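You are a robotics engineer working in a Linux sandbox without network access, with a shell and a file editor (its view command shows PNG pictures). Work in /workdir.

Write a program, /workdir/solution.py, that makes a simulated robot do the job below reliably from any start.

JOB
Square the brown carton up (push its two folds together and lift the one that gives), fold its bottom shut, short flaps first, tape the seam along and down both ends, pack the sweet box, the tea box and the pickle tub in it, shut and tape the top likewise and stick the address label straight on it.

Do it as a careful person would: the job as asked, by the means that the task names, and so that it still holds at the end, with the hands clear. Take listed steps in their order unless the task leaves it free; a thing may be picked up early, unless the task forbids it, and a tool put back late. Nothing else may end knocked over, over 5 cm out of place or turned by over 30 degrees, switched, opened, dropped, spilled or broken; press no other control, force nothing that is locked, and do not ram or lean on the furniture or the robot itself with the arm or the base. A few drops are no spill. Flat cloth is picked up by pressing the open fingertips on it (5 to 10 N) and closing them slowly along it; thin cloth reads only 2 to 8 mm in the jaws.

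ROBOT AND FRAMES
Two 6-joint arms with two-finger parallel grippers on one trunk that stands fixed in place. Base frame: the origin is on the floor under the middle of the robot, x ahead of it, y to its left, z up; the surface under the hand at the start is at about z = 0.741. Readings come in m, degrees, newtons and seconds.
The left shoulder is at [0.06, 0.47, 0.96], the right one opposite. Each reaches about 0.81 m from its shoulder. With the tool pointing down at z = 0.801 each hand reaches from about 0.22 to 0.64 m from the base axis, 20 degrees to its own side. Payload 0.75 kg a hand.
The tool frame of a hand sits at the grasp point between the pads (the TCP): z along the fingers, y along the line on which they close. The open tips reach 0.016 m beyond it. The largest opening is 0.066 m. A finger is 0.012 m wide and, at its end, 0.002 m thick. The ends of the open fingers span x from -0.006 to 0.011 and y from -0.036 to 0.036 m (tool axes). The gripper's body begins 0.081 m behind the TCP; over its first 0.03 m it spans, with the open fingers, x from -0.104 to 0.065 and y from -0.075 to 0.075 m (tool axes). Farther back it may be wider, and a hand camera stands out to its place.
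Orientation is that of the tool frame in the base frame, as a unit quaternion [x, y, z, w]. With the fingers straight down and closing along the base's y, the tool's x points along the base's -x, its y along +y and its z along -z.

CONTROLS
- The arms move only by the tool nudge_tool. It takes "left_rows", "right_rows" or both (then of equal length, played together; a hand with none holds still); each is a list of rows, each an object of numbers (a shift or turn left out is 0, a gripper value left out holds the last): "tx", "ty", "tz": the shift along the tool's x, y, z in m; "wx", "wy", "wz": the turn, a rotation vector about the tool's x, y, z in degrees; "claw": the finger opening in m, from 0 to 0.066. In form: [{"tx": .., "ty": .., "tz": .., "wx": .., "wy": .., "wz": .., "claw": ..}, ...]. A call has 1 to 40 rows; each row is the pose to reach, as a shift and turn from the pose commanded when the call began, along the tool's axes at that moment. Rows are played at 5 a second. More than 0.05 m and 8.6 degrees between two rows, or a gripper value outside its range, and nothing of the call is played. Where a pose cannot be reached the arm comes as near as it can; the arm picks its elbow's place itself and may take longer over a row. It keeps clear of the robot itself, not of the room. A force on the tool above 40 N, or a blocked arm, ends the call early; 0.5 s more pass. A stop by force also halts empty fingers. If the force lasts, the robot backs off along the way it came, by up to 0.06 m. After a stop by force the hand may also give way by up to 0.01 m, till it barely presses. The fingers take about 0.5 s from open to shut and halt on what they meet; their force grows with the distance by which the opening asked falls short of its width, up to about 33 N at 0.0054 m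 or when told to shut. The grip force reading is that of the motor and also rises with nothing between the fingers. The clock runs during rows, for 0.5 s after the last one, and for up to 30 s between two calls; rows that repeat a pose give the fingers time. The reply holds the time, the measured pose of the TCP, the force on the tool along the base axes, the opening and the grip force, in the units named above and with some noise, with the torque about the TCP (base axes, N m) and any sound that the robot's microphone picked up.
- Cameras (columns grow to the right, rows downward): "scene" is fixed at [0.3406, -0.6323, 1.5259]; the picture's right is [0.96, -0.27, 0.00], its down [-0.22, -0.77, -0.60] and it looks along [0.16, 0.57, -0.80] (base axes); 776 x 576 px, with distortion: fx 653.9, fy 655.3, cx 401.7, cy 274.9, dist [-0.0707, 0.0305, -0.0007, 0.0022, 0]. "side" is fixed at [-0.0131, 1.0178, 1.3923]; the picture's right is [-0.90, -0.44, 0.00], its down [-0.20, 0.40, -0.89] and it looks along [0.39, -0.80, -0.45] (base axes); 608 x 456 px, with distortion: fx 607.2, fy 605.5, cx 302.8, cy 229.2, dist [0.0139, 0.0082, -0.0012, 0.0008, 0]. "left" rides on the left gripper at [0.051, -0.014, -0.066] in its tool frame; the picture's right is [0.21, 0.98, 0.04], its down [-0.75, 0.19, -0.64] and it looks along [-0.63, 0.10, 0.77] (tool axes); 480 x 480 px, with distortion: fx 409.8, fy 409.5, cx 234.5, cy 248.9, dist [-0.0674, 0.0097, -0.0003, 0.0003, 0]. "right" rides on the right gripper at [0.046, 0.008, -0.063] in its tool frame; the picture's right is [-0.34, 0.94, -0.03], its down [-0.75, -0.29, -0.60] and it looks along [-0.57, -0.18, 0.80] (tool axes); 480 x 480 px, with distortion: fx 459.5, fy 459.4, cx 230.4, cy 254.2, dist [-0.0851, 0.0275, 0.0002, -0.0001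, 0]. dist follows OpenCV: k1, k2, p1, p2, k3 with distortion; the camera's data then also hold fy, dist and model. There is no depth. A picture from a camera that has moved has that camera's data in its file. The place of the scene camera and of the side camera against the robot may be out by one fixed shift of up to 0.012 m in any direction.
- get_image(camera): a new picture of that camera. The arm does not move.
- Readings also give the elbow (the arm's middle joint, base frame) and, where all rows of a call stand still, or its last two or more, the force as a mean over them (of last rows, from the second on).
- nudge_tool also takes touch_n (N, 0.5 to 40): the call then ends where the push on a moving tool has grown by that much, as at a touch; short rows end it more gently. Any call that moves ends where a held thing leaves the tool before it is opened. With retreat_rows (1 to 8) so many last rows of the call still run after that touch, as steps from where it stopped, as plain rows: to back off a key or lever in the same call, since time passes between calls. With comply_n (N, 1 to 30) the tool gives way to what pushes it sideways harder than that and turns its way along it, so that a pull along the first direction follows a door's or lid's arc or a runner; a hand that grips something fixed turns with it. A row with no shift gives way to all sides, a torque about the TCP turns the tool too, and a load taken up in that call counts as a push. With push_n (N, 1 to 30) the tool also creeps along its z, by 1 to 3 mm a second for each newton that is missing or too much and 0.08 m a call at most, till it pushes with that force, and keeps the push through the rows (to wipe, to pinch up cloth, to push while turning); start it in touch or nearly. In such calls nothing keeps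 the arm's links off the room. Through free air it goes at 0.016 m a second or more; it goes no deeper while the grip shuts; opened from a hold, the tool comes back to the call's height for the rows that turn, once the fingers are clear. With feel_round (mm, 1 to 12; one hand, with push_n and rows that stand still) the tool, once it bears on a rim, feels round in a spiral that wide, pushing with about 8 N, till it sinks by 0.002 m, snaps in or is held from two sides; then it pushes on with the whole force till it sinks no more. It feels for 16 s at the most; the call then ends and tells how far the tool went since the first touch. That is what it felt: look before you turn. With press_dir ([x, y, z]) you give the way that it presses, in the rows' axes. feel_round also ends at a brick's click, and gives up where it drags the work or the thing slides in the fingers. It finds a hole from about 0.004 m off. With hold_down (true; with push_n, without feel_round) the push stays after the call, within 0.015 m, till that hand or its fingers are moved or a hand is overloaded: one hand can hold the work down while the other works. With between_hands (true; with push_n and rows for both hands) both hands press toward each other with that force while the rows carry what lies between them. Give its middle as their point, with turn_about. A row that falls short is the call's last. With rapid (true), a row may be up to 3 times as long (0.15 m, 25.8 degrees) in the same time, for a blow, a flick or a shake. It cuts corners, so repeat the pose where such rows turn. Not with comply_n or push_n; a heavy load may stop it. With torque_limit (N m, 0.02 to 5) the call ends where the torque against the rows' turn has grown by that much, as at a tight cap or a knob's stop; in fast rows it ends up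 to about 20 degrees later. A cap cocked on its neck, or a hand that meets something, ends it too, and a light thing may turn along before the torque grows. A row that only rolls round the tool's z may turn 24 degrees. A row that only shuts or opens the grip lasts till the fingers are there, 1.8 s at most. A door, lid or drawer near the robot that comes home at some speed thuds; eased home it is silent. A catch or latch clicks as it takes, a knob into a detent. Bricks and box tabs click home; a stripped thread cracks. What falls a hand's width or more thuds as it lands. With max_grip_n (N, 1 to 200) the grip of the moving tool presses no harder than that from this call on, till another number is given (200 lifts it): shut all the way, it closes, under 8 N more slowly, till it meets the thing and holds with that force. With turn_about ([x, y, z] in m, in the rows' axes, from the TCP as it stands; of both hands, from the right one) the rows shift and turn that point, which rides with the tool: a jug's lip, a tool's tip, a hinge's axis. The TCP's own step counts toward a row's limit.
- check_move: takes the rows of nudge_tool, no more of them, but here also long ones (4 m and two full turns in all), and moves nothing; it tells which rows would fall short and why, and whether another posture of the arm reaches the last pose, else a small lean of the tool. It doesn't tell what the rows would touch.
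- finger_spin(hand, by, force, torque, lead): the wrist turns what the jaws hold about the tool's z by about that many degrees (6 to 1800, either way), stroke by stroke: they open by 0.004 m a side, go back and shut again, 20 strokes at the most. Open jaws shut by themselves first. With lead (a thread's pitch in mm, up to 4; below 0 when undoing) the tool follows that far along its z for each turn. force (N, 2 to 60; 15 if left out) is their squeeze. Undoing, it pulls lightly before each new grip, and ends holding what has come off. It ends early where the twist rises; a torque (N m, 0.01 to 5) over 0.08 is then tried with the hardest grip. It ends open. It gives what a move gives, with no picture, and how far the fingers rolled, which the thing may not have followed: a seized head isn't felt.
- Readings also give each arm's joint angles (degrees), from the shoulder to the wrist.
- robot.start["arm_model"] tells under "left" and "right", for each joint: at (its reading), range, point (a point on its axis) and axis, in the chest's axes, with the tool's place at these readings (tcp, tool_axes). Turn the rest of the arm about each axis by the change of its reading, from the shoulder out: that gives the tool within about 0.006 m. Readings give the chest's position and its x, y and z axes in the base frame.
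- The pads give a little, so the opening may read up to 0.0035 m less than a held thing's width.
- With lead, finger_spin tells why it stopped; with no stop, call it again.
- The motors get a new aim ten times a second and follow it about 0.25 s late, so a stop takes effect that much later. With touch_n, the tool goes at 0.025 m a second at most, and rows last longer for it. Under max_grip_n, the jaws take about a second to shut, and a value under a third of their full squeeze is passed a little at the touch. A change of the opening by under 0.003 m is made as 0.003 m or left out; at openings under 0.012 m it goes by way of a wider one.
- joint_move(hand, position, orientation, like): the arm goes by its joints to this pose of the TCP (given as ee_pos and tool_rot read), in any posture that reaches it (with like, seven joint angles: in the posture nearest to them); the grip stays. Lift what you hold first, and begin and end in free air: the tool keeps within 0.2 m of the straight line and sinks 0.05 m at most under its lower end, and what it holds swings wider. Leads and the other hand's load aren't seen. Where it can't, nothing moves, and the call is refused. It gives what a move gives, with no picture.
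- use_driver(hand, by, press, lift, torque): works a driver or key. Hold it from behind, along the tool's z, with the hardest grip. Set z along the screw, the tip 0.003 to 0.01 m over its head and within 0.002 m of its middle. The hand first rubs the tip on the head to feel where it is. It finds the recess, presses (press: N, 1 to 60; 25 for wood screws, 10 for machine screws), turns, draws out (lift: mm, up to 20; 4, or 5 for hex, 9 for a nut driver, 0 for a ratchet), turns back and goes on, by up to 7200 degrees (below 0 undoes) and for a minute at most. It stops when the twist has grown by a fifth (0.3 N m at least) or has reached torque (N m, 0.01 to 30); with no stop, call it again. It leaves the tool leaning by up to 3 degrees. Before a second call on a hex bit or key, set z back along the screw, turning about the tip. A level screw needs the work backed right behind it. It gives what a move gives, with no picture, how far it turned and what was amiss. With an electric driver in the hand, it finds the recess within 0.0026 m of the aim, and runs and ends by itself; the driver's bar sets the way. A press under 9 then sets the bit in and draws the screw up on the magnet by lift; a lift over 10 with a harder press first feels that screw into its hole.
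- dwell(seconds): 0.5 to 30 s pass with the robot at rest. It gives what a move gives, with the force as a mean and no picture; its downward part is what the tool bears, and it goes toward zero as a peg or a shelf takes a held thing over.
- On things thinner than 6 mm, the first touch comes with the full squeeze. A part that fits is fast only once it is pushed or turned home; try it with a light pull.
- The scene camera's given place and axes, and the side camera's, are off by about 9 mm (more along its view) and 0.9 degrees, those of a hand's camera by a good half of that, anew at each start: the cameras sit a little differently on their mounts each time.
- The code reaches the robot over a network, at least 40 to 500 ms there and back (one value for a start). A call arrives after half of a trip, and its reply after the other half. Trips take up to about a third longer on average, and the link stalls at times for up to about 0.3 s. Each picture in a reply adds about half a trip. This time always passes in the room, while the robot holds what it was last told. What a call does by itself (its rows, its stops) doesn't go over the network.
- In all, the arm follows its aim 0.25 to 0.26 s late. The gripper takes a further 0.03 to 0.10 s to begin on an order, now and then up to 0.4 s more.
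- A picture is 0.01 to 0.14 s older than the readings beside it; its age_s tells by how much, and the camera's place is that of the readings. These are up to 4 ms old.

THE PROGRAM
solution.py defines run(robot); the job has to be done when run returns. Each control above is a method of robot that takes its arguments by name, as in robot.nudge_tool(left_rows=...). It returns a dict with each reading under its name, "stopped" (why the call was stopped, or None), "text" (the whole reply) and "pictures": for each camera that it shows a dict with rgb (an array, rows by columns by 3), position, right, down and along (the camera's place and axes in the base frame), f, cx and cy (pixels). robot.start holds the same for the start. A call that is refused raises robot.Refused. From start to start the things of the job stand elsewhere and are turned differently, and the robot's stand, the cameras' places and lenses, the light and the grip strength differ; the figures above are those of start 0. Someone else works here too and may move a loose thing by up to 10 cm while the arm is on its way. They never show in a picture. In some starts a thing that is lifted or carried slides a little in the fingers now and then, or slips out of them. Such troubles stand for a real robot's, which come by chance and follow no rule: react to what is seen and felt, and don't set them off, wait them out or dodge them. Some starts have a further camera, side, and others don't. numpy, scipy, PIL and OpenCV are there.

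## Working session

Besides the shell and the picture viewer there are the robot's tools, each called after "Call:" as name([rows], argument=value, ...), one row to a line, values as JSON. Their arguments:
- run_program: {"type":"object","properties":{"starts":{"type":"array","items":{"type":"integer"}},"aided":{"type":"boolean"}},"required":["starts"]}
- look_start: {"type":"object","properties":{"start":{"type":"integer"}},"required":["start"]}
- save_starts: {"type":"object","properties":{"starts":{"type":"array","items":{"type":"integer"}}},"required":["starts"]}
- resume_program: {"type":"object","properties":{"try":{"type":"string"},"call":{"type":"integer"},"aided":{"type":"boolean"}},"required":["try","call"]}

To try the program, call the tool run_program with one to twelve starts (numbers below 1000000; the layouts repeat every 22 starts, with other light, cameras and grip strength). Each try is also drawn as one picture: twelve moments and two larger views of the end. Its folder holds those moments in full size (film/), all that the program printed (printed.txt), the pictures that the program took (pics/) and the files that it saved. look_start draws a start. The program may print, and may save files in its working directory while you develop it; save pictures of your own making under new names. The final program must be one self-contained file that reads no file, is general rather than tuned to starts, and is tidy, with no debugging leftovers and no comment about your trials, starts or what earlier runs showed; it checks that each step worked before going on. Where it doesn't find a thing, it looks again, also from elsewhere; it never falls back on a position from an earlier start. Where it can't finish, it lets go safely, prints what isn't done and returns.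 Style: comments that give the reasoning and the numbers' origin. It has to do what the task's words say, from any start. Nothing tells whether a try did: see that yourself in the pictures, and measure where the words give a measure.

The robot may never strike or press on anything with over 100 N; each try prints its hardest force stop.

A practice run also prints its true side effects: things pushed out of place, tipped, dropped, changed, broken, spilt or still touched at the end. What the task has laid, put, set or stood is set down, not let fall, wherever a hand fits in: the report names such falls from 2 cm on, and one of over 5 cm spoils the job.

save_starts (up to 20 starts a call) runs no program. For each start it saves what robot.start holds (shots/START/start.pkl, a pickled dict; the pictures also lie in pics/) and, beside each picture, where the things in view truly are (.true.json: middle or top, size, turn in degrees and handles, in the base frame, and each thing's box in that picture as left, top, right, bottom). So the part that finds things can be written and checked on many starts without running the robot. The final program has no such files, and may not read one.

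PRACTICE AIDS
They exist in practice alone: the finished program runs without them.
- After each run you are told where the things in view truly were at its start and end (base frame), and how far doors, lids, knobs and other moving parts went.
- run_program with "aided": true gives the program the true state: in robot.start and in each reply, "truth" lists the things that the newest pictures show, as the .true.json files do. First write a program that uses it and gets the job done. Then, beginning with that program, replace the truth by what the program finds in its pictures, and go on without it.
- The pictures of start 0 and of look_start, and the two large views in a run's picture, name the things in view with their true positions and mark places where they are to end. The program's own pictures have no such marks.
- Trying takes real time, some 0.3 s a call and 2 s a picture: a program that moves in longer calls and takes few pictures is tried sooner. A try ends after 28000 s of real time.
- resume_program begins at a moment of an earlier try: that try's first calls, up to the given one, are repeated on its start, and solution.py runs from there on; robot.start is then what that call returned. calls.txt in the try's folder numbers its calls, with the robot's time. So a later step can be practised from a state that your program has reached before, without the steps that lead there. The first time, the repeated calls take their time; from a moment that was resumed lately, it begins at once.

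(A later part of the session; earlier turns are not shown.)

```bash
cd /workdir && ls && wc -l src/*.py exp/base.py && cat src/a_geom.py
```

```text
__pycache__
an
crop.py
dev.py
exp
last.sh
mk.sh
mock.py
mont.py
near.py
old
pics
py
res.py
resume.pkl
runs
shots
solution.py
src
start0
tr.py
v
  277 src/a_geom.py
  274 src/b_arm.py
  122 src/bot1.py
  130 src/c_things.py
   16 src/cal0.py
  291 src/d_sight.py
  125 src/dbg.py
  126 src/e_find.py
   43 src/kin.py
   40 exp/base.py
 1444 total
import itertools
import re
from functools import lru_cache

import cv2
import numpy as np
from scipy.optimize import least_squares
from scipy.spatial.transform import Rotation

# ======================================================================== geometry

EX, EY, UP = np.eye(3)


class Failed(Exception):
    """A step cannot be done, or its check shows that it did not work."""


def unit(v):
    v = np.asarray(v, float)
    return v / np.linalg.norm(v)


def norm(v):
    return float(np.linalg.norm(v))


def sind(deg):
    return np.sin(np.radians(deg))


def cosd(deg):
    return np.cos(np.radians(deg))


def wrap(deg, period=360.):
    return (deg + period / 2) % period - period / 2


def heading(deg):
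    return np.array([cosd(deg), sind(deg), 0.])


def azimuth(v):
    return float(np.degrees(np.arctan2(v[1], v[0])))


def level(v):
    return np.array([v[0], v[1], 0.])


def from_vec(w):
    return cv2.Rodrigues(np.array(w, float))[0]


def to_vec(R):
    return Rotation.from_matrix(R).as_rotvec()


def rot(axis, deg):
    return from_vec(unit(axis) * np.radians(deg))


def axes_zx(z, x):
    """Axes with the given z, and x as near to the given one as it can be."""
    z = unit(z)
    x = unit(x - z * (z @ x))
    return np.column_stack([x, np.cross(z, x), z])


def pointing(toward, dip, roll=0.):
    """Tool axes: fingers along the level direction `toward`, `dip` degrees below level.

    At roll 0 the hand's camera is on top (or ahead, for a dip of 90); at 180 underneath.
    """
    d = unit(level(toward))
    return axes_zx(d * cosd(dip) - UP * sind(dip), d * sind(dip) + UP * cosd(dip)) @ rot(UP, roll)


class Pose:
    """A place and axes. `a @ b` chains poses, `a @ points` maps points."""

    def __init__(self, p=(0., 0., 0.), R=np.eye(3)):
        self.p, self.R = np.array(p, float), np.array(R, float)

    def __matmul__(self, other):
        if isinstance(other, Pose):
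            return Pose(self.p + self.R @ other.p, self.R @ other.R)
        return np.asarray(other, float) @ self.R.T + self.p

    def inv(self):
        return Pose(-self.p @ self.R, self.R.T)

    def shifted(self, v):
        return Pose(self.p + v, self.R)

    def back(self, distance):
        """Drawn back along its own z."""
        return self.shifted(-distance * self.R[:, 2])

    def turned(self, axis, deg, about):
        R = rot(axis, deg)
        return Pose(about + R @ (self.p - about), R @ self.R)

    def toward(self, other, share):
        return Pose(self.p + share * (other.p - self.p), self.R @ from_vec(share * to_vec(self.R.T @ other.R)))

    def angle_to(self, other):
        return float(np.degrees(np.arccos(np.clip((np.sum(self.R * other.R) - 1) / 2, -1, 1))))


def placed(p, yaw):
    return Pose(p, rot(UP, yaw))


def between(poses, step, turn):
    """The poses, filled in so that no two neighbours differ by more than step (m) and turn (degrees)."""
    out = [poses[0]]
    for a, b in zip(poses, poses[1:]):
        n = int(np.ceil(max(norm(b.p - a.p) / step, a.angle_to(b) / turn, 1.) - 1e-6))
        out += [a.toward(b, k / n) for k in range(1, n)] + [b]
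    return out


class Box:
    """A block, given by its extents along the axes of a pose."""

    def __init__(self, pose, x, y, z):
        low, high = np.sort([x, y, z], axis=1).T
        self.pose, self.half = Pose(pose @ ((low + high) / 2), pose.R), (high - low) / 2

    def moved(self, pose):
        return Box(pose @ self.pose, *zip(-self.half, self.half))

    def skin(self, step=.016):
        """Points that cover the faces."""
        ticks = [np.linspace(-h, h, int(np.ceil(2 * h / step)) + 1) for h in self.half]
        grid = np.stack(np.meshgrid(*ticks), -1).reshape(-1, 3)
        return self.pose @ grid[(np.abs(grid) > self.half - 1e-9).any(1)]


class Solids:
    """Several boxes, stacked for quick distances."""

    def __init__(self, boxes):
        self.R = np.concatenate([b.pose.R.T for b in boxes]).astype(np.float32)
        self.offset = np.concatenate([b.pose.p @ b.pose.R for b in boxes]).astype(np.float32)[:, None]
        self.half = np.concatenate([b.half for b in boxes]).astype(np.float32)[:, None]

    def distance(self, points):
        """Signed distance of each point from the nearest box."""
        d = (np.abs(self.R @ points.T.astype(np.float32) - self.offset) - self.half).reshape(-1, 3, len(points))
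        return (np.sqrt((np.maximum(d, 0) ** 2).sum(1)) + np.minimum(d.max(1), 0)).min(0)

    def hide(self, eye, points, grown=0.):
        """Whether a box, grown by so much, lies between the eye and each point."""
        start, half = self.R @ eye[:, None] - self.offset, self.half + grown
        way = self.R @ (points - eye).T + 1e-12
        a, b = ((s * half - start) / way for s in (-1, 1))
        enter, leave = np.minimum(a, b).reshape(-1, 3, len(points)).max(1), np.maximum(a, b).reshape(-1, 3, len(points)).min(1)
        return ((enter < leave) & (enter > 0) & (enter < 1)).any(0)


# ======================================================================== the robot's build

# Link lengths and joint ranges are those of robot.start["arm_model"]. The three wrist axes meet in
# one point, so the joint angles for a pose follow in closed form.
SIDE = {'left': 1., 'right': -1.}
UPPER_ARM, FOREARM, HAND = np.hypot(.3, .06), .3, .2
CRANK = np.arctan2(.06, .3)
JOINT_LOW = np.radians([-175, -104, 2, -175, -105, -175])
JOINT_HIGH = np.radians([175, 70, 178, 175, 126, 175])
OPEN = .066
TIP = np.array([.0045, 0., .0155])          # middle of the fingers' ends, in tool axes

# The gripper's body in tool axes, measured in pictures: rail, camera, its bracket, the housing on
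# the other side (two steps), its bracket, motor, wrist.
BODY = [Box(Pose(), *extents) for extents in (
    ((-.022, .017), (-.076, .076), (-.100, -.076)),
    ((.040, .066), (-.028, .028), (-.096, -.064)),
    ((.015, .050), (-.020, .020), (-.108, -.085)),
    ((-.104, -.060), (-.024, .024), (-.111, -.092)),
    ((-.118, -.060), (-.024, .024), (-.138, -.111)),
    ((-.062, -.020), (-.015, .015), (-.138, -.110)),
    ((-.040, .020), (-.036, .036), (-.138, -.100)),
    ((-.030, .030), (-.040, .040), (-.225, -.138)))]
# A finger as three steps: x range, thickness, z range.
FINGER = (((-.008, .014), .010, (-.003, .016)), ((-.015, .018), .018, (-.021, -.003)), ((-.023, .021), .026, (-.076, -.021)))
TRUNK = [Box(Pose(), (-.4, .18), (-.6, .6), (0., .835))] + [
    Box(Pose((.06, y, 0.)), (-.06, .06), (-.06, .06), (.83, .98)) for y in (-.47, .47)]


def shoulder(hand):
    return np.array([.06, .47 * SIDE[hand], .96])


def turn_y(a):
    c, s = np.cos(a), np.sin(a)
    return np.array([[c, 0, s], [0, 1, 0], [-s, 0, c]])


def turn_z(a):
    c, s = np.cos(a), np.sin(a)
    return np.array([[c, -s, 0], [s, c, 0], [0, 0, 1]])


def chain(hand, q):
    """The tool's pose, and a point on each joint's axis with that axis."""
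    s, base = -SIDE[hand], shoulder(hand)
    waist = turn_z(s * q[0])
    elbow = base + waist @ turn_y(q[1]) @ [.06, 0, .3]
    fore = waist @ turn_y(q[1] + q[2])
    wrist = elbow + FOREARM * fore[:, 2]
    rolled = fore @ turn_z(s * q[3])
    R = rolled @ turn_y(q[4]) @ turn_z(s * q[5])
    return (Pose(wrist + HAND * R[:, 2], R), np.array([base, base, elbow, wrist, wrist, wrist]),
            np.array([s * UP, waist[:, 1], waist[:, 1], s * fore[:, 2], rolled[:, 1], s * R[:, 2]]))


def inverse(hand, pose, flip):
    """Joint angles for a pose, elbow up, with the wrist bent one way or (flip) the other."""
    s, w = -SIDE[hand], pose.p - HAND * pose.R[:, 2] - shoulder(hand)
    d = norm(w)
    if not .1 < d < UPPER_ARM + FOREARM - 1e-3:
        return None
    waist, slant = np.arctan2(w[1], w[0]), np.arctan2(np.hypot(w[0], w[1]), w[2])
    q1 = slant - np.arccos((UPPER_ARM ** 2 + d * d - FOREARM ** 2) / (2 * UPPER_ARM * d)) - CRANK
    q2 = slant + np.arccos((FOREARM ** 2 + d * d - UPPER_ARM ** 2) / (2 * FOREARM * d)) - q1
    M = (turn_z(waist) @ turn_y(q1 + q2)).T @ pose.R
    k = -1. if flip else 1.
    return np.array([s * waist, q1, q2, s * np.arctan2(k * M[1, 2], k * M[0, 2]),
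                     k * np.arccos(np.clip(M[2, 2], -1, 1)), s * np.arctan2(k * M[2, 1], -k * M[2, 0])])


def with_tip(point, R, tip=TIP):
    """The tool's pose that puts a point of the fingers at `point`."""
    return Pose(point - R @ tip, R)


@lru_cache(maxsize=None)
def finger_points(opening):
    """Points on both fingers, which widen from the tip; each row is z, x range, inner and outer face."""
    shape = np.array([[.0155, -.001, .010, 0, .002], [-.040, -.023, .021, .002, .026], [-.076, -.023, .021, .004, .026]])
    points = []
    for z in (.0155, .008, 0, -.01, -.02, -.03, -.04, -.055, -.07):
        x0, x1, y0, y1 = (np.interp(-z, -shape[:, 0], shape[:, k]) for k in range(1, 5))
        points += [(x, s * (opening / 2 + y), z) for x in (x0, (x0 + x1) / 2, x1) for y in (y0, y1) for s in (-1, 1)]
    return np.array(points)


BODY_POINTS = np.concatenate([box.skin(.022) for box in BODY])
LINK_RADIUS = .036


def link_points(joints):
    """Points along the forearm and the outer half of the upper arm."""
    t = np.linspace(0, 1, 11)[:, None]
    return np.concatenate([joints[2] + t * (joints[3] - joints[2]), joints[2] + t[1:6] * (joints[1] - joints[2])])


def arm_boxes(hand, q, opening):
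    tool, joints, axes = chain(hand, q)
    boxes = [b.moved(tool) for b in BODY]
    boxes += [Box(tool, x, (s * opening / 2, s * (opening / 2 + thick)), z) for s in (-1, 1) for x, thick, z in FINGER]
    for a, b in ((joints[1], joints[2]), (joints[2], joints[3])):
        boxes.append(Box(Pose(a, axes_zx(b - a, axes[1])), (-.04, .04), (-.035, .035), (0, norm(b - a) + .02)))
    return boxes


def gravity_torques(hand, q):
    """What the joints bear (N m), with the links as three point masses."""
    tool, joints, axes = chain(hand, q)
    torques = np.zeros(6)
    for mass, centre, n in ((.8, joints[1] + .7 * (joints[2] - joints[1]), 2),
                            (.7, joints[2] + .6 * (joints[3] - joints[2]), 3), (.8, tool @ [-.012, 0, -.115], 6)):
        torques[:n] += (np.cross(centre - joints[:n], -9.81 * mass * UP) * axes[:n]).sum(1)
    return torques
```

```bash
cd /workdir && cat src/b_arm.py
```

```text
# ======================================================================== moving

SAG = np.radians([0, .16, .13, 1., .15, 0])       # how far the soft joints yield, per N m
GIVE = np.radians([.67, .3, .23, .8, .26, 1.])    # the same under a push, which the motors do not offset
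ROW_KEYS = ('tx', 'ty', 'tz', 'wx', 'wy', 'wz')


class Arm:
    """One arm's state. Poses are true ones: the readings, corrected by `errors`."""

    def __init__(self, hand):
        self.hand = hand
        # Joint offsets (6, rad), shift and tilt of the arm's foot (3 + 3), and of its camera (3 + 3).
        self.errors = np.zeros(18)
        self.drag = np.zeros(6)         # -1..1: which way each joint's friction last held it back
        self.trim = np.zeros(3)         # added to the aim where the hand came to rest beside it
        self.holding = False
        self.load = []                  # boxes of what it carries, in tool axes

    def foot(self):
        base = shoulder(self.hand)
        return Pose(base + self.errors[6:9], from_vec(self.errors[9:12])) @ Pose(-base)

    def pose_at(self, q):
        return self.foot() @ chain(self.hand, q + self.errors[:6])[0]

    def solve(self, pose, flip):
        q = inverse(self.hand, self.foot().inv() @ pose, flip)
        return None if q is None else q - self.errors[:6]

    def read(self, reply):
        self.q = np.radians(np.delete(reply[self.hand + '_joint angles'], 2))
        self.reading = Pose(reply[self.hand + '_ee_pos'], chain(self.hand, self.q)[0].R)
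        self.force = np.array(reply.get(self.hand + '_mean force', reply[self.hand + '_ft_force']))
        self.width = reply[self.hand + '_width']

    @property
    def pose(self):
        # The position is read more finely than the joint angles are.
        return self.pose_at(self.q).shifted(self.reading.p - chain(self.hand, self.q)[0].p)

    def order_for(self, q, ease=1.):
        """The pose to order so that the joints, which sag and stick, come to rest at q."""
        self.drag = ease * np.clip(self.drag + np.degrees(q - self.aim_q) / .4, -1, 1)
        self.aim_q = q
        torque = gravity_torques(self.hand, q)
        friction = np.radians([.2, .12 + .064 * abs(torque[1]), .36, .16, .14, .24])
        return chain(self.hand, q - SAG * torque + self.drag * friction)[0]

    @property
    def flipped(self):
        return self.aim_q[4] + self.errors[4] < 0

    def pressing(self, pose, force, at=TIP):
        """The aim under which the soft arm stays at `pose` while its point `at` exerts `force`."""
        q = self.solve(pose, self.flipped)
        if q is None:
            raise Failed(f'the {self.hand} arm does not reach')
        tool, joints, axes = chain(self.hand, q)
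        return self.pose_at(q + GIVE * (np.cross(tool @ at - joints, force) * axes).sum(1))

    def take_stock(self):
        """After a stop the robot orders the pose that it measures, and sags from there."""
        self.aim, self.aim_q, self.drag, self.trim = self.pose, self.q, np.zeros(6), np.zeros(3)
        self.order = self.order_for(self.q)

    def follow(self, poses, flip):
        """Joint angles along the poses in one posture, or None where it does not reach them smoothly."""
        path = []
        for pose in poses:
            q = self.solve(pose, flip)
            # A straight wrist or elbow is avoided: there a small step needs a large turn of the joints.
            if q is None or (q < JOINT_LOW + .05).any() or (q > JOINT_HIGH - .05).any() or abs(q[4]) < .12 or q[2] < .5:
                return None
            if path and np.abs(q - path[-1]).max() > .9:
                return None
            path.append(q)

    def clearance(self, q, opening, solids, finger_solids=None, load=None):
        """The least gap between the arm and the solids. The fingers may be given solids of their own."""
        tool, joints, _ = chain(self.hand, q + self.errors[:6])
        tool = self.foot() @ tool
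        links = link_points(joints)
        gaps = solids.distance(np.concatenate([links, tool @ BODY_POINTS]))
        gaps[:len(links)] -= LINK_RADIUS
        near = finger_points(round(opening, 3))
        if load is not None:
            near = np.concatenate([near, load])
        return float(min(gaps.min(), (finger_solids or solids).distance(tool @ near).min()))

    def load_points(self):
        return np.concatenate([b.skin(.025) for b in self.load]) if self.load else None

    def boxes(self, q=None, opening=None):
        q = self.q if q is None else q
        own = arm_boxes(self.hand, q + self.errors[:6], self.width if opening is None else opening)
        return [b.moved(self.foot()) for b in own] + [b.moved(self.pose_at(q)) for b in self.load]


class Body:
    """Both arms: straight moves by rows, and moves by the joints round what is in the way."""

    def __init__(self, robot):
        self.robot = robot
        self.left, self.right = self.arms = Arm('left'), Arm('right')
        self.things = {}                # name: boxes of all that the arms have to keep clear of
        self.scene_errors = np.zeros(6)     # shift and tilt of the scene camera
        self.chance = np.random.default_rng(0)
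        self.note(robot.start)
        for arm in self.arms:
            arm.take_stock()

    def note(self, reply):
        self.reply = reply
        for arm in self.arms:
            arm.read(reply)
            if reply.get('stopped'):
                arm.take_stock()
        return not reply.get('stopped')

    def other(self, arm):
        return self.right if arm is self.left else self.left

    def solids(self, arm=None, without=(), extra=()):
        """What stands in the room; for an arm, the other arm as well."""
        boxes = TRUNK + [b for name, bs in self.things.items() if name not in without for b in bs] + list(extra)
        return Solids(boxes + (self.other(arm).boxes() if arm else []))

    def play(self, rows, claws, ease=1., **options):
        """Play one pose a row for each arm in `rows`. False if the robot stopped early."""
        first, count = 0, len(next(iter(rows.values())))
        while first < count:
            angles = {arm: [arm.solve(pose.shifted(arm.trim), arm.flipped)
                            for pose in poses[first:first + 40]] for arm, poses in rows.items()}
            if any(q is None or (q < JOINT_LOW).any() or (q > JOINT_HIGH).any() for path in angles.values() for q in path):
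                raise Failed('an arm does not reach')
            call = {}
            for arm, path in angles.items():
                start = arm.order.inv()
                steps = [start @ arm.order_for(q, ease) for q in path]
                arm.order, arm.aim = arm.order @ steps[-1], rows[arm][first + len(path) - 1]
                call[arm.hand + '_rows'] = [
                    dict(zip(ROW_KEYS, [*s.p.tolist(), *np.degrees(to_vec(s.R)).tolist()])) for s in steps]
                if claws.get(arm) is not None:
                    for row, claw in zip(call[arm.hand + '_rows'], np.broadcast_to(claws[arm], count)[first:]):
                        row['claw'] = float(claw)
            if self.note(self.robot.nudge_tool(**call, **options)):
                first += 40
                continue
            # Card that slides off both fingers is reported as lost even if the hand only pushed it.
            stop = re.search(r'in row (\d+) \((\w+) hand\): the held thing left', self.reply['stopped'])
            if not stop or getattr(self, stop[2]).holding:
                return False
            first += int(stop[1])
            self.move_both({arm: [poses[first - 1]] for arm, poses in rows.items()}, rest=0)
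        return True

    def move(self, arm, poses, step=.025, turn=7., rest=1, claw=None, **options):
        """Go straight through the poses. `rest` rows at the end let the lagging arm arrive."""
        poses = between([arm.aim] + (poses if isinstance(poses, list) else [poses]), step, turn)[1:]
        return self.play({arm: poses + poses[-1:] * rest}, {arm: claw}, **options)

    def move_both(self, ways, step=.025, turn=7., rest=1, **options):
        """As move, for both arms in step; `ways` gives each as many poses."""
        rows = {arm: [arm.aim] for arm in ways}
        for goals in zip(*ways.values()):
            pairs = [(rows[arm][-1], goal) for arm, goal in zip(ways, goals)]
            n = max(len(between(pair, step, turn)) - 1 for pair in pairs)
            for arm, (a, b) in zip(ways, pairs):
                rows[arm] += [a.toward(b, k / n) for k in range(1, n + 1)]
        return self.play({arm: r[1:] + r[-1:] * rest for arm, r in rows.items()}, {}, **options)

    def grip(self, arm, opening, **options):
        self.move(arm, arm.aim, rest=3, claw=opening, **options)
        return arm.width

    def settle(self, *arms):
        """Take out most of what the hands, in free air, still lie off their aims."""
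        for arm in arms:
            arm.trim = np.clip(arm.trim + .75 * (arm.aim.p - arm.pose.p), -.012, .012)
        self.move_both({arm: [arm.aim] for arm in arms})

    def wait(self, seconds):
        self.note(self.robot.dwell(seconds=seconds))

    def route(self, arm, goal, margin):
        """Joint angles to pass on the way to `goal`: none, or the shortest free one of many random detours."""
        solids, load, start = self.solids(arm), arm.load_points(), arm.q
        lever = np.array([.6, .6, .45, .2, .25, .14]) + (.1 if arm.load else 0)    # metres swept per radian

        def gap(q):
            return arm.clearance(q, arm.width, solids, load=load)

        ends = [(q, gap(q) - .002) for q in (start, goal)]

        def free(a, b):
            n = int(norm((b - a) * lever) / .02) + 2
            for k in sorted(range(1, n + 1), key=lambda k: -(k & -k)):      # coarse steps first
                q = a + (b - a) * k / n
                # The ends may lie nearer to things than the margin; it grows with the way from them.
                if gap(q) < min(margin, *(g + .12 * norm((q - end) * lever) for end, g in ends)):
                    return False
            return True

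        def detour(q):
            return np.clip(q + self.chance.normal([0, -.3, -.1, 0, 0, 0], [.3, .25, .3, .4, .4, .4]) * self.chance.uniform(.2, 1.5),
                           JOINT_LOW + .1, JOINT_HIGH - .1)

        if free(start, goal):
            return []
        for count in (40, 200, 600):
            ways = [[detour(start + (goal - start) * self.chance.random())] for _ in range(count)]
            ways += [[detour(start), detour(goal)] for _ in range(count)]
            ways = [w for w in ways if all(q[2] > .5 and abs(q[4]) > .1 and chain(arm.hand, q)[1][3, 0] > .1 for q in w)]
            for way in sorted(ways, key=lambda w: np.linalg.norm(np.diff([start, *w, goal], axis=0) * lever, axis=1).sum()):
                if all(free(a, b) for a, b in zip([start, *way], [*way, goal])):
                    return way
        raise Failed(f'no free way for the {arm.hand} arm')

    def go(self, arm, goal, margin=.03):
        """Move by the joints, through free air, to the joint angles `goal`."""
        arm.trim = np.zeros(3)
        for q in self.route(arm, goal, margin) + [goal]:
            self.swing(arm, q)

    def swing(self, arm, q, depth=0):
        start = arm.aim_q = arm.q
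        order = arm.order_for(q)
        try:
            reply = self.robot.joint_move(hand=arm.hand, position=order.p.tolist(), like=np.insert(np.degrees(q), 2, 0).tolist(),
                                          orientation=Rotation.from_matrix(order.R).as_quat().tolist())
        except self.robot.Refused as refusal:
            # joint_move refuses ways that bulge or sink much; their halves do so less.
            if depth == 3:
                raise Failed(f'the {arm.hand} arm cannot go on: {refusal}')
            self.swing(arm, (start + q) / 2, depth + 1)
            self.swing(arm, q, depth + 1)
            return
        arm.aim, arm.order = arm.pose_at(q), order
        if not self.note(reply):
            raise Failed(f'the {arm.hand} arm was stopped on its way')

    def park(self, arm):
        """Fold the arm up over its own side of the trunk, out of the other's way."""
        self.go(arm, np.radians([5, -35, 105, 0, 85, 0]))

    def choose(self, arm, options, opening, solids, finger_solids=None, load=None, enough=.02, least=.003):
        """The best of several (cost, poses, ...) that the arm can follow; it is given back with its joint angles.

        Costs count in metres of clearance, and more clearance than `enough` earns nothing.
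        """
        best, best_score = None, -np.inf
        for option in sorted(options, key=lambda o: o[0]):
            if enough - option[0] <= best_score:
                break
            poses = between(option[1], .04, 12.)
            for flip in (False, True):
                path = arm.follow(poses, flip)
                if path is None:
                    continue
                cost = option[0] + .0005 * np.abs(path[0] - arm.q).max() + .02 * max(0., .45 - np.abs(path[:, 4]).min())
                gap = enough
                for q in path[::-1]:
                    gap = min(gap, arm.clearance(q, opening, solids, finger_solids, load))
                    if gap < least or gap - cost <= best_score:
                        break
                else:
                    best, best_score = (path, *option[1:]), gap - cost
        if best is None:
            raise Failed(f'the {arm.hand} arm finds no room for its move')
        return best
```

```bash
cd /workdir && cat src/c_things.py src/d_sight.py
```

```text
# ======================================================================== the things

# The carton is a stock size: inside length and width, board, flap length, gap beside a flap.
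LENGTH, WIDTH, BOARD, FLAP, SLOT = .21, .15, .004, .075, .0035
FRONT, RIGHT, BACK, LEFT = range(4)
BOTTOM, TOP = -1, 1
SPAN = (LENGTH, WIDTH, LENGTH, WIDTH)
CREASE = (.0505, .0465, .0505, .0465)       # from mid-height; the short flaps fold under the long ones
LID = CREASE[FRONT] + BOARD / 2             # outside of the shut top or bottom


class Carton:
    """The carton's shape. Its pose is in the middle of the front wall's inside, the wall that
    lies on the table at first: x to the right, y to the carton's top, z into the carton."""

    def __init__(self, pose, corner=2.):
        self.pose, self.corner = pose, corner           # corner: 2 degrees when flat, 90 when square
        self.flaps = {(k, end): 0. for k in range(4) for end in (BOTTOM, TOP)}

    def edge(self, k):
        """The middle of the crease at which wall k begins."""
        side = WIDTH * np.array([cosd(self.corner), 0, sind(self.corner)])
        return self.pose @ (EX * LENGTH * (.5 if k % 4 in (1, 2) else -.5) + side * (k % 4 > 1))

    @property
    def middle(self):
        return (self.edge(0) + self.edge(2)) / 2

    def wall(self, k):
        """x along the wall, y to the top, z inward."""
        a, b, y = self.edge(k), self.edge(k + 1), self.pose.R[:, 1]
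        x = unit(b - a)
        z = np.cross(x, y)
        return Pose((a + b) / 2 - z * BOARD / 2, np.column_stack([x, y, z]))

    def flap(self, k, end, angle=None):
        """x along the crease, y from there along the flap, z to its inner side."""
        angle = self.flaps[k, end] if angle is None else angle
        return self.wall(k) @ Pose((0, end * CREASE[k], 0), np.diag([end, end, 1.]) @ rot(EX, angle))

    def wall_box(self, k):
        return Box(self.wall(k), (-SPAN[k] / 2, SPAN[k] / 2), (-CREASE[k], CREASE[k]), (-BOARD / 2, BOARD / 2))

    def flap_box(self, k, end, angle=None):
        return Box(self.flap(k, end, angle), (SLOT - SPAN[k] / 2, SPAN[k] / 2 - SLOT), (0, FLAP), (-BOARD / 2, BOARD / 2))

    def boxes(self, without=()):
        return ([self.wall_box(k) for k in range(4) if k not in without]
                + [self.flap_box(*key) for key in self.flaps if key not in without])


def block(x, y, z):
    return np.array(list(itertools.product(x, y, z)))


def disc(centre, radius):
    return np.array([centre + radius * heading(a) for a in range(0, 360, 12)])


def drum(pose, radius, z):
    """A cylinder as four boxes."""
    return [Box(pose @ placed((0, 0, 0), a), (-.96 * radius, .96 * radius), (-.38 * radius, .38 * radius), z) for a in (0, 45, 90, 135)]


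class Thing:
    """A loose thing, known by its colour. Its pose lies on the table under its middle."""

    period = 360.               # the turn after which it looks the same

    def __init__(self, name, colour, size):
        self.name, self.colour, self.size, self.pose = name, colour, np.array(size), None
        self.area = size[0] * size[1]

    def boxes(self, pose=None):
        x, y, z = self.size
        return [Box(pose or self.pose, (-x / 2, x / 2), (-y / 2, y / 2), (0, z))]


class Packet(Thing):
    period = 180.

    def corners(self, size):
        return block((-.5, .5), (-.5, .5), (0, 1)) * size


class Tub(Thing):
    period = 30.

    def corners(self, size):
        return np.concatenate([disc(UP * size[2] * h, size[0] * r) for h, r in ((0, .45), (.75, .5), (1, .5))])

    def boxes(self, pose=None):
        return drum(pose or self.pose, self.size[0] / 2, (0, self.size[2]))


class Label(Thing):
    """The label on its feeder; x points from its free end to the feeder's back."""

    period = 180.

    def corners(self, size):
        return block((-.5, .5), (-.5, .5), (1,)) * size

    def boxes(self, pose=None):
        return [Box(pose or self.pose, (-.035, .087), (-.061, .061), (0, self.size[2])),
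                Box(pose or self.pose, (-.057, 0), (-.038, .038), self.size[2] + np.array([-.002, 0]))]


class Gun(Thing):
    """The tape gun, lying on its side; x runs from the handle to the nose. Its red parts are the hub and the handle."""

    def corners(self, size):
        return np.concatenate([disc(np.array([.037, .0095, .056]), .037), block((-.153, -.03), (-.026, -.008), (.016, .043))])

    def boxes(self, pose=None):
        pose = pose or self.pose
        return [Box(pose, (-.153, -.02), (-.027, -.007), (.012, .046)), Box(pose, (.09, .153), (-.062, .02), (0, .058)),
                *drum(pose @ Pose((.037, .0095, 0)), .055, (0, .055))]


def leaflet_sheet(x):
    """An A3 sheet that leans back, given by the middle and the heading of its lower edge, and the table's height."""
    return [Box(Pose((x[0], x[1], x[3]), rot(UP, x[2]) @ rot(EY, -62)), (0, .297), (-.21, .21), (0, .001))]


def table_top(x):
    """Given by its near left corner, the heading of its left edge and its height."""
    return [Box(placed((x[0], x[1], x[3]), x[2]), (0, .6), (-1.15, 0), (-.001, 0))]


# ======================================================================== seeing

def told_pose(picture):
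    return Pose(picture['position'], axes_zx(picture['along'], np.array(picture['right'])))


class View:
    """A picture, with the camera that took it. The camera's true pose follows the calibration as that improves."""

    def __init__(self, picture, body, arm=None):
        self.rgb, self.body, self.arm = picture['rgb'], body, arm
        self.told, self.q = told_pose(picture), arm and arm.q
        self.focal = np.array([picture['f'], picture.get('fy', picture['f'])])
        self.centre, self.dist = np.array([picture['cx'], picture['cy']]), picture.get('dist', np.zeros(5))
        self.size = np.array(self.rgb.shape[1::-1])
        # Logarithms: brightness, red against green, green against blue. Shade changes only the first.
        r, g, b = cv2.split(np.log(cv2.GaussianBlur(self.rgb.astype(np.float32), (0, 0), .6) + 6))
        self.tones = np.dstack([(r + g + b) / 3, r - g, g - b])
        # Of its own arm, a hand's camera sees the fingers and what they carry.
        self.robot = Solids(TRUNK + [b for a in body.arms for b in a.boxes()[len(BODY) * (a is arm):]])
        self.place()

    def place(self):
        errors = self.arm.errors[12:] if self.arm else self.body.scene_errors
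        self.pose = self.told @ Pose(errors[:3], from_vec(errors[3:]))
        if self.arm:
            self.pose = self.arm.pose_at(self.q) @ chain(self.arm.hand, self.q)[0].inv() @ self.pose

    def pixels(self, points):
        """Where the points appear. Those far outside the picture are put just outside it."""
        local = (points - self.pose.p) @ self.pose.R
        x, y = (np.clip(local[..., k] / np.maximum(local[..., 2], 1e-4), -1, 1) for k in (0, 1))
        k1, k2, p1, p2, _ = self.dist
        r = x * x + y * y
        scale = 1 + r * (k1 + r * k2) + 2 * (p1 * y + p2 * x)
        return np.stack([x * scale + p2 * r, y * scale + p1 * r], -1) * self.focal + self.centre

    def ground(self, pixels, height):
        """The points at that height which appear at the pixels."""
        flat = cv2.undistortPoints(((pixels - self.centre) / self.focal).reshape(-1, 1, 2), np.eye(3), np.array(self.dist))
        rays = np.column_stack([flat[:, 0], np.ones(len(flat))]) @ self.pose.R.T
        return self.pose.p + rays * ((height - self.pose.p[2]) / np.minimum(rays[:, 2:], -.05))

    def tones_at(self, pixels):
        flat = pixels.reshape(len(pixels), -1, 2).astype(np.float32)
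        tones = cv2.remap(self.tones, flat, None, cv2.INTER_LINEAR, borderMode=cv2.BORDER_CONSTANT, borderValue=(np.nan,) * 3)
        return tones.reshape(*pixels.shape[:-1], 3)

    def sees(self, points, boxes=(), margin=.003):
        """Whether each point lies in the picture, hidden neither by the robot nor by the boxes."""
        at = self.pixels(points)
        seen = ((at > 4) & (at < self.size - 5)).all(1) & ~self.robot.hide(self.pose.p, points, margin)
        return seen & ~Solids(boxes).hide(self.pose.p, points, -.0003) if len(boxes) else seen


def warm(tones):
    """Card, tape and wood, as against the robot, the floor and paper."""
    return (tones[..., 1] + tones[..., 2] > .18) & (tones[..., 1] > -.15) & (tones[..., 2] > .02)


def pale(tones):
    return (np.abs(tones[..., 1:]).max(-1) < .22) & (tones[..., 0] > 4.4)


@lru_cache(maxsize=None)
def rim(half_x, half_y):
    """A rectangle's edges in pieces of about 2 cm, each as its start, its end and a point 1 mm inside."""
    corners = np.array([(1, 1, 0), (-1, 1, 0), (-1, -1, 0), (1, -1, 0)]) * [half_x, half_y, 0]
    pieces = []
    for a, b in zip(corners, np.roll(corners, -1, 0)):
        n = max(1, round(norm(b - a) / .022))
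        pieces += [a + np.outer(k + np.array([.1, .9, .5]), b - a) / n + np.outer([0, 0, .001], np.cross(UP, unit(b - a)))
                   for k in range(n)]
    return np.array(pieces)


class Edges:
    """The pieces of edge that a view should show of some plates, and how much each shift of a
    piece across itself, by up to `reach` pixels, looks like the end of an even face."""

    def __init__(self, view, plates, reach, looks=warm, only=None):
        self.view, self.reach = view, reach
        local, index = [np.zeros((0, 3, 3))], []
        for k in range(len(plates)) if only is None else only:
            facing = unit(view.pose.p - plates[k].pose.p) @ plates[k].pose.R[:, 2]
            if abs(facing) > .12:
                local.append(rim(*plates[k].half[:2].round(4)) + UP * np.sign(facing) * plates[k].half[2])
                index += [k] * len(local[-1])
        self.local, self.index = np.concatenate(local), np.array(index, int)
        if index:
            start, end, inside = self.points(plates).transpose(1, 0, 2)
            # Where the face runs on into the next plate, as over an unbent crease, there is no edge to see.
            seen = view.sees(inside, plates) & (np.abs(Solids(plates).distance(2.5 * (start + end) - 4 * inside)) > .0005)
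            self.local, self.index = self.local[seen], self.index[seen]
        start, end, inside = view.pixels(self.points(plates)).transpose(1, 0, 2)
        self.middle, normal = (start + end) / 2, (end - start)[:, ::-1] * [1, -1]
        normal *= np.sign(((self.middle - inside) * normal).sum(1, keepdims=True))
        self.normal = normal / (np.linalg.norm(normal, axis=1, keepdims=True) + 1e-9)
        self.evidence = np.zeros((0, 2 * reach + 1), np.float32)
        if len(start):
            along = start[:, None] + np.linspace(0, 1, 7)[:, None] * (end - start)[:, None]
            profile = view.tones_at(along[:, :, None] + np.arange(-reach - 7, reach + 2)[:, None] * self.normal[:, None, None]).mean(1)
            at = {k: profile[:, 7 + k:8 + k + 2 * reach] for k in range(-7, 2)}
            step, uneven = (np.linalg.norm(d * [1, 3, 2], axis=2)
                            for d in (at[1] - at[-1], (at[-2] + at[-3]) / 2 - (at[-5] + at[-6] + at[-7]) / 3))
            # Asking for an even inside passes over the wood's grain and the far side of the board's cut edge.
            self.evidence = np.nan_to_num(np.log1p(step / .03) * np.exp(-(uneven / (.06 + .2 * step)) ** 2)
                                          * looks(at[-3])).astype(np.float32)

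    def points(self, plates):
        R, p = np.array([b.pose.R for b in plates]), np.array([b.pose.p for b in plates])
        return self.local @ R[self.index].transpose(0, 2, 1) + p[self.index, None]

    def shifts(self, plates):
        return ((self.view.pixels(self.points(plates)[:, :2]).mean(1) - self.middle) * self.normal).sum(1)

    def match(self):
        """Each piece's best shift, to a fraction of a pixel, and a weight for it."""
        k = np.clip(self.evidence.argmax(1), 1, 2 * self.reach - 1)
        a, b, c = (self.evidence[np.arange(len(k)), k + d] for d in (-1, 0, 1))
        self.found = k - self.reach + np.clip(.5 * (a - c) / np.minimum(a - 2 * b + c, -1e-6), -.5, .5)
        self.weight = np.clip(b - GRAIN, 0, 1) * (b >= a) * (b >= c)
        return self

    def misses(self, plates):
        return (self.shifts(plates) - self.found) * self.weight

    def hits(self, plates):
        return (self.weight > .25) & (np.abs(self.shifts(plates) - self.found) < 1.3)

    def share(self, plates):
        return self.hits(plates).sum() / (len(self.found) + 8)


GRAIN = .6          # the evidence that a picture's grain gives by itself


def search(views, shape, x, spans, count, looks=warm, only=None):
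    """The best of a grid of `count` values for each of shape's numbers, within `spans` of x, and its score."""
    x, spans = np.array(x, float), np.array(spans, float)
    steps = np.diag(spans)[spans > 0]
    grid = np.array(list(itertools.product(np.linspace(-1, 1, count), repeat=len(steps))), np.float32)
    scores = -1e-3 * (grid ** 2).sum(1)
    for view in views:
        edges = Edges(view, shape(x), 1, looks, only)
        if len(edges.index):
            slopes = np.array([edges.shifts(shape(x + .1 * step)) * 10 for step in steps], np.float32)
            edges = Edges(view, shape(x), int(min(np.abs(slopes).sum(0).max(), 110)) + 1, looks, only)
            slack = int(np.median(np.linalg.norm(slopes, axis=0)) / (count - 1) + 1.5)
            evidence = np.maximum(cv2.dilate(edges.evidence, np.ones((1, 2 * slack + 1))), GRAIN) - GRAIN
            shifts = np.clip((grid @ slopes + edges.reach + .5).astype(int), 0, 2 * edges.reach)
            scores += np.minimum(evidence, 1.5)[np.arange(len(evidence)), shifts].sum(1)
    return x + grid[scores.argmax()] @ steps, float(scores.max())


def scan(views, shape, seeds, spans, looks=warm):
    """The best place among those within `spans` of any seed."""
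    def best(places, spans, keep):
        return sorted((search(views, shape, x, spans, 9, looks) for x in places), key=lambda found: -found[1])[:keep]

    return best([x for x, _ in best(seeds, spans, 8)], .35 * np.array(spans), 1)[0][0]


def around(x, spans, counts):
    """A grid of seeds about x, so spaced that their spans overlap a little."""
    return x + 1.8 * np.array(spans) * list(itertools.product(*(np.arange(n) - (n - 1) / 2 for n in counts)))


def polish(views, shape, x, spans, looks=warm, only=None, reaches=(7, 4, 2)):
    """Fit shape's numbers to the nearest edges. Gives them, the share of the pieces that were found, and the pieces."""
    x, spans = np.array(x, float), np.array(spans, float)
    steps = np.diag(spans)[spans > 0]
    for reach in reaches:
        plates = shape(x)
        edges = [Edges(view, plates, reach, looks, only).match() for view in views]

        def misses(change):
            moved = shape(x + change @ steps)
            return np.concatenate([e.misses(moved) for e in edges] + [change * 2])

        x = x + least_squares(misses, np.zeros(len(steps)), loss='cauchy', f_scale=reach / 3, max_nfev=8).x @ steps
    plates = shape(x)
    found = np.concatenate([e.hits(plates) for e in edges])
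    return x, float(found.sum() / (len(found) + 8)), edges


BEARINGS = np.array([heading(a)[:2] for a in range(0, 360, 12)])


def fit_outline(sightings, corners, x, doubt, blinds):
    """Fit x so that corners(x) fill the convex outline of the pixels in each (view, pixels).

    Where the picture's border, the robot or one of the boxes `blinds` may cut the outline, the
    thing may be larger. Gives x, the usual miss (m) and how many whole outlines it rests on.
    """
    x, doubt, measures = np.array(x, float), np.array(doubt), []
    first = corners(x)
    for view, pixels in sightings:
        reach = pixels @ BEARINGS.T
        beyond = view.ground(pixels[reach.argmax(0)] + 3 * BEARINGS, first[:, 2].mean())
        measures.append((view, reach.max(0) + .5, view.sees(beyond, blinds), norm(first.mean(0) - view.pose.p) / view.focal[0]))

    def misses(change):
        points = corners(x + change * doubt)
        over = [((view.pixels(points) @ BEARINGS.T).max(0) - reach, whole) for view, reach, whole, _ in measures]
        return np.concatenate([np.where(whole, d, np.minimum(d, 0)) for d, whole in over] + [3 * change])

    change = np.zeros(len(x))
    for scale in (10, 1.5):
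        change = least_squares(misses, change, loss='cauchy' if scale < 2 else 'soft_l1', f_scale=scale, max_nfev=25).x
    whole = np.concatenate([m[2] for m in measures])
    metres = np.abs(misses(change)[:-len(x)]) * np.repeat([m[3] for m in measures], len(BEARINGS))
    return x + change * doubt, float(np.minimum(metres[whole], .006).mean()) if whole.any() else 1., whole.sum() / len(BEARINGS)


CARD_TONE = np.array([0, .19, .27])         # the carton's colour against white paper


class Sight:
    """Takes pictures, and picks out colours in them."""

    def __init__(self, body):
        self.body = body
        self.casts = {}         # each camera's colour cast
        self.wood = 0.          # the yellowest that the table gets
        self.mounts = {arm: arm.reading.inv() @ told_pose(body.reply['pictures'][arm.hand]) for arm in body.arms}

    def picture(self, arm=None):
        name = arm.hand if arm else 'scene'
        return View(self.body.robot.get_image(camera=name)['pictures'][name], self.body, arm)

    def look(self, arm, target, distance, swerve=0., dip=60., roll=None):
        """A picture of `target` by the hand's camera, as nearly as the arm can from the given side.

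        swerve: how far the view's heading departs from that of the arm; roll: 180 has the camera under the hand.
        """
        body, side, options = self.body, SIDE[arm.hand], []
        rolls = [(abs(d) * 5e-5, roll + d) for d in (0, -20, 20)] if roll is not None else [(0, r) for r in range(45, 360, 45)]
        for turn, lower, (cost, r) in itertools.product((0, -15, 15, -30, 30), (0, 8, 16, 24, 32, -8), rolls):
            along = heading(azimuth(target - shoulder(arm.hand)) + side * (swerve + turn))
            along = along * cosd(dip - lower) - UP * sind(dip - lower)
            # The fingers fill the picture's lower corners, so the target is put above its middle.
            R = axes_zx(along, np.cross(along, UP)) @ rot(UP, side * r) @ rot(EX, -6)
            options.append((cost + abs(turn) * 1e-4 + abs(lower) * 1.5e-4, [Pose(target - along * distance, R) @ self.mounts[arm].inv()]))
        if arm.width < OPEN - .004 and not arm.holding:
            body.grip(arm, OPEN)
        body.go(arm, body.choose(arm, options, arm.width, body.solids(arm), least=.015)[0][0])
        return self.picture(arm)

    def learn_colours(self, views, card, wood):
        """From points that lie on the carton and on the bare table."""
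        def tones(view, points):
            return view.tones_at(view.pixels(points))[view.sees(points)]

        for arm in {view.arm for view in views}:
            seen = np.concatenate([tones(view, card) for view in views if view.arm is arm])
            self.casts[arm] = (np.median(seen, axis=0) - CARD_TONE) * [0, 1, 1]
        self.wood = np.percentile(np.concatenate([tones(view, wood) - self.casts[view.arm] for view in views])[:, 2], 96)

    def coloured(self, view, colour):
        """A mask of the pixels that have this colour."""
        light, red, yellow = cv2.split(cv2.GaussianBlur(view.tones, (0, 0), .7) - np.float32(self.casts.get(view.arm, 0)))
        lit = light > 3.2
        if colour == 'green':
            return lit & (red < .15 * yellow - .12) & (yellow > .06)
        if colour == 'pink':
            return lit & (red - yellow > .12) & (red > .1) & (red < .78)
        if colour == 'red':
            return lit & (red - .25 * yellow > .55)
        if colour == 'tape':
            return lit & (red > .17 + .2 * yellow) & (red < .6) & (yellow > .5)
        # The exposure follows the scene, so brightness is judged against that of wood and card.
        table = warm(view.tones)
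        light = light - (np.percentile(light[table], 70) if table.mean() > .02 else 4.9)
        if colour == 'white':
            return (np.abs(red) < .13) & (np.abs(yellow) < .16) & (light > -.1)
        # Yellow; where the lamp glares on it, it is nearly white.
        return lit & (red > -.03) & (red < .17 + .2 * yellow) & (np.maximum(yellow - self.wood, 0) / .14 + np.maximum(light, 0) / .33 > 1)

    def patches(self, view, colour, height):
        """For each patch of that colour: its outline in pixels, and the middle and area that it has if it lies at that height."""
        mask = cv2.morphologyEx(self.coloured(view, colour).astype(np.uint8), cv2.MORPH_CLOSE, np.ones((3, 3)))
        mask = cv2.morphologyEx(mask, cv2.MORPH_OPEN, np.ones((3, 3)))
        for contour in cv2.findContours(mask, cv2.RETR_EXTERNAL, cv2.CHAIN_APPROX_SIMPLE)[0]:
            if cv2.contourArea(contour) > 60:
                pixels = cv2.convexHull(contour)[:, 0].astype(float)
                shape = cv2.moments(view.ground(pixels, height)[:, :2].astype(np.float32) * 1e3)
                if shape['m00'] > 0:
                    yield pixels, np.array([shape['m10'], shape['m01']]) / shape['m00'] / 1e3, shape['m00'] / 1e6
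```

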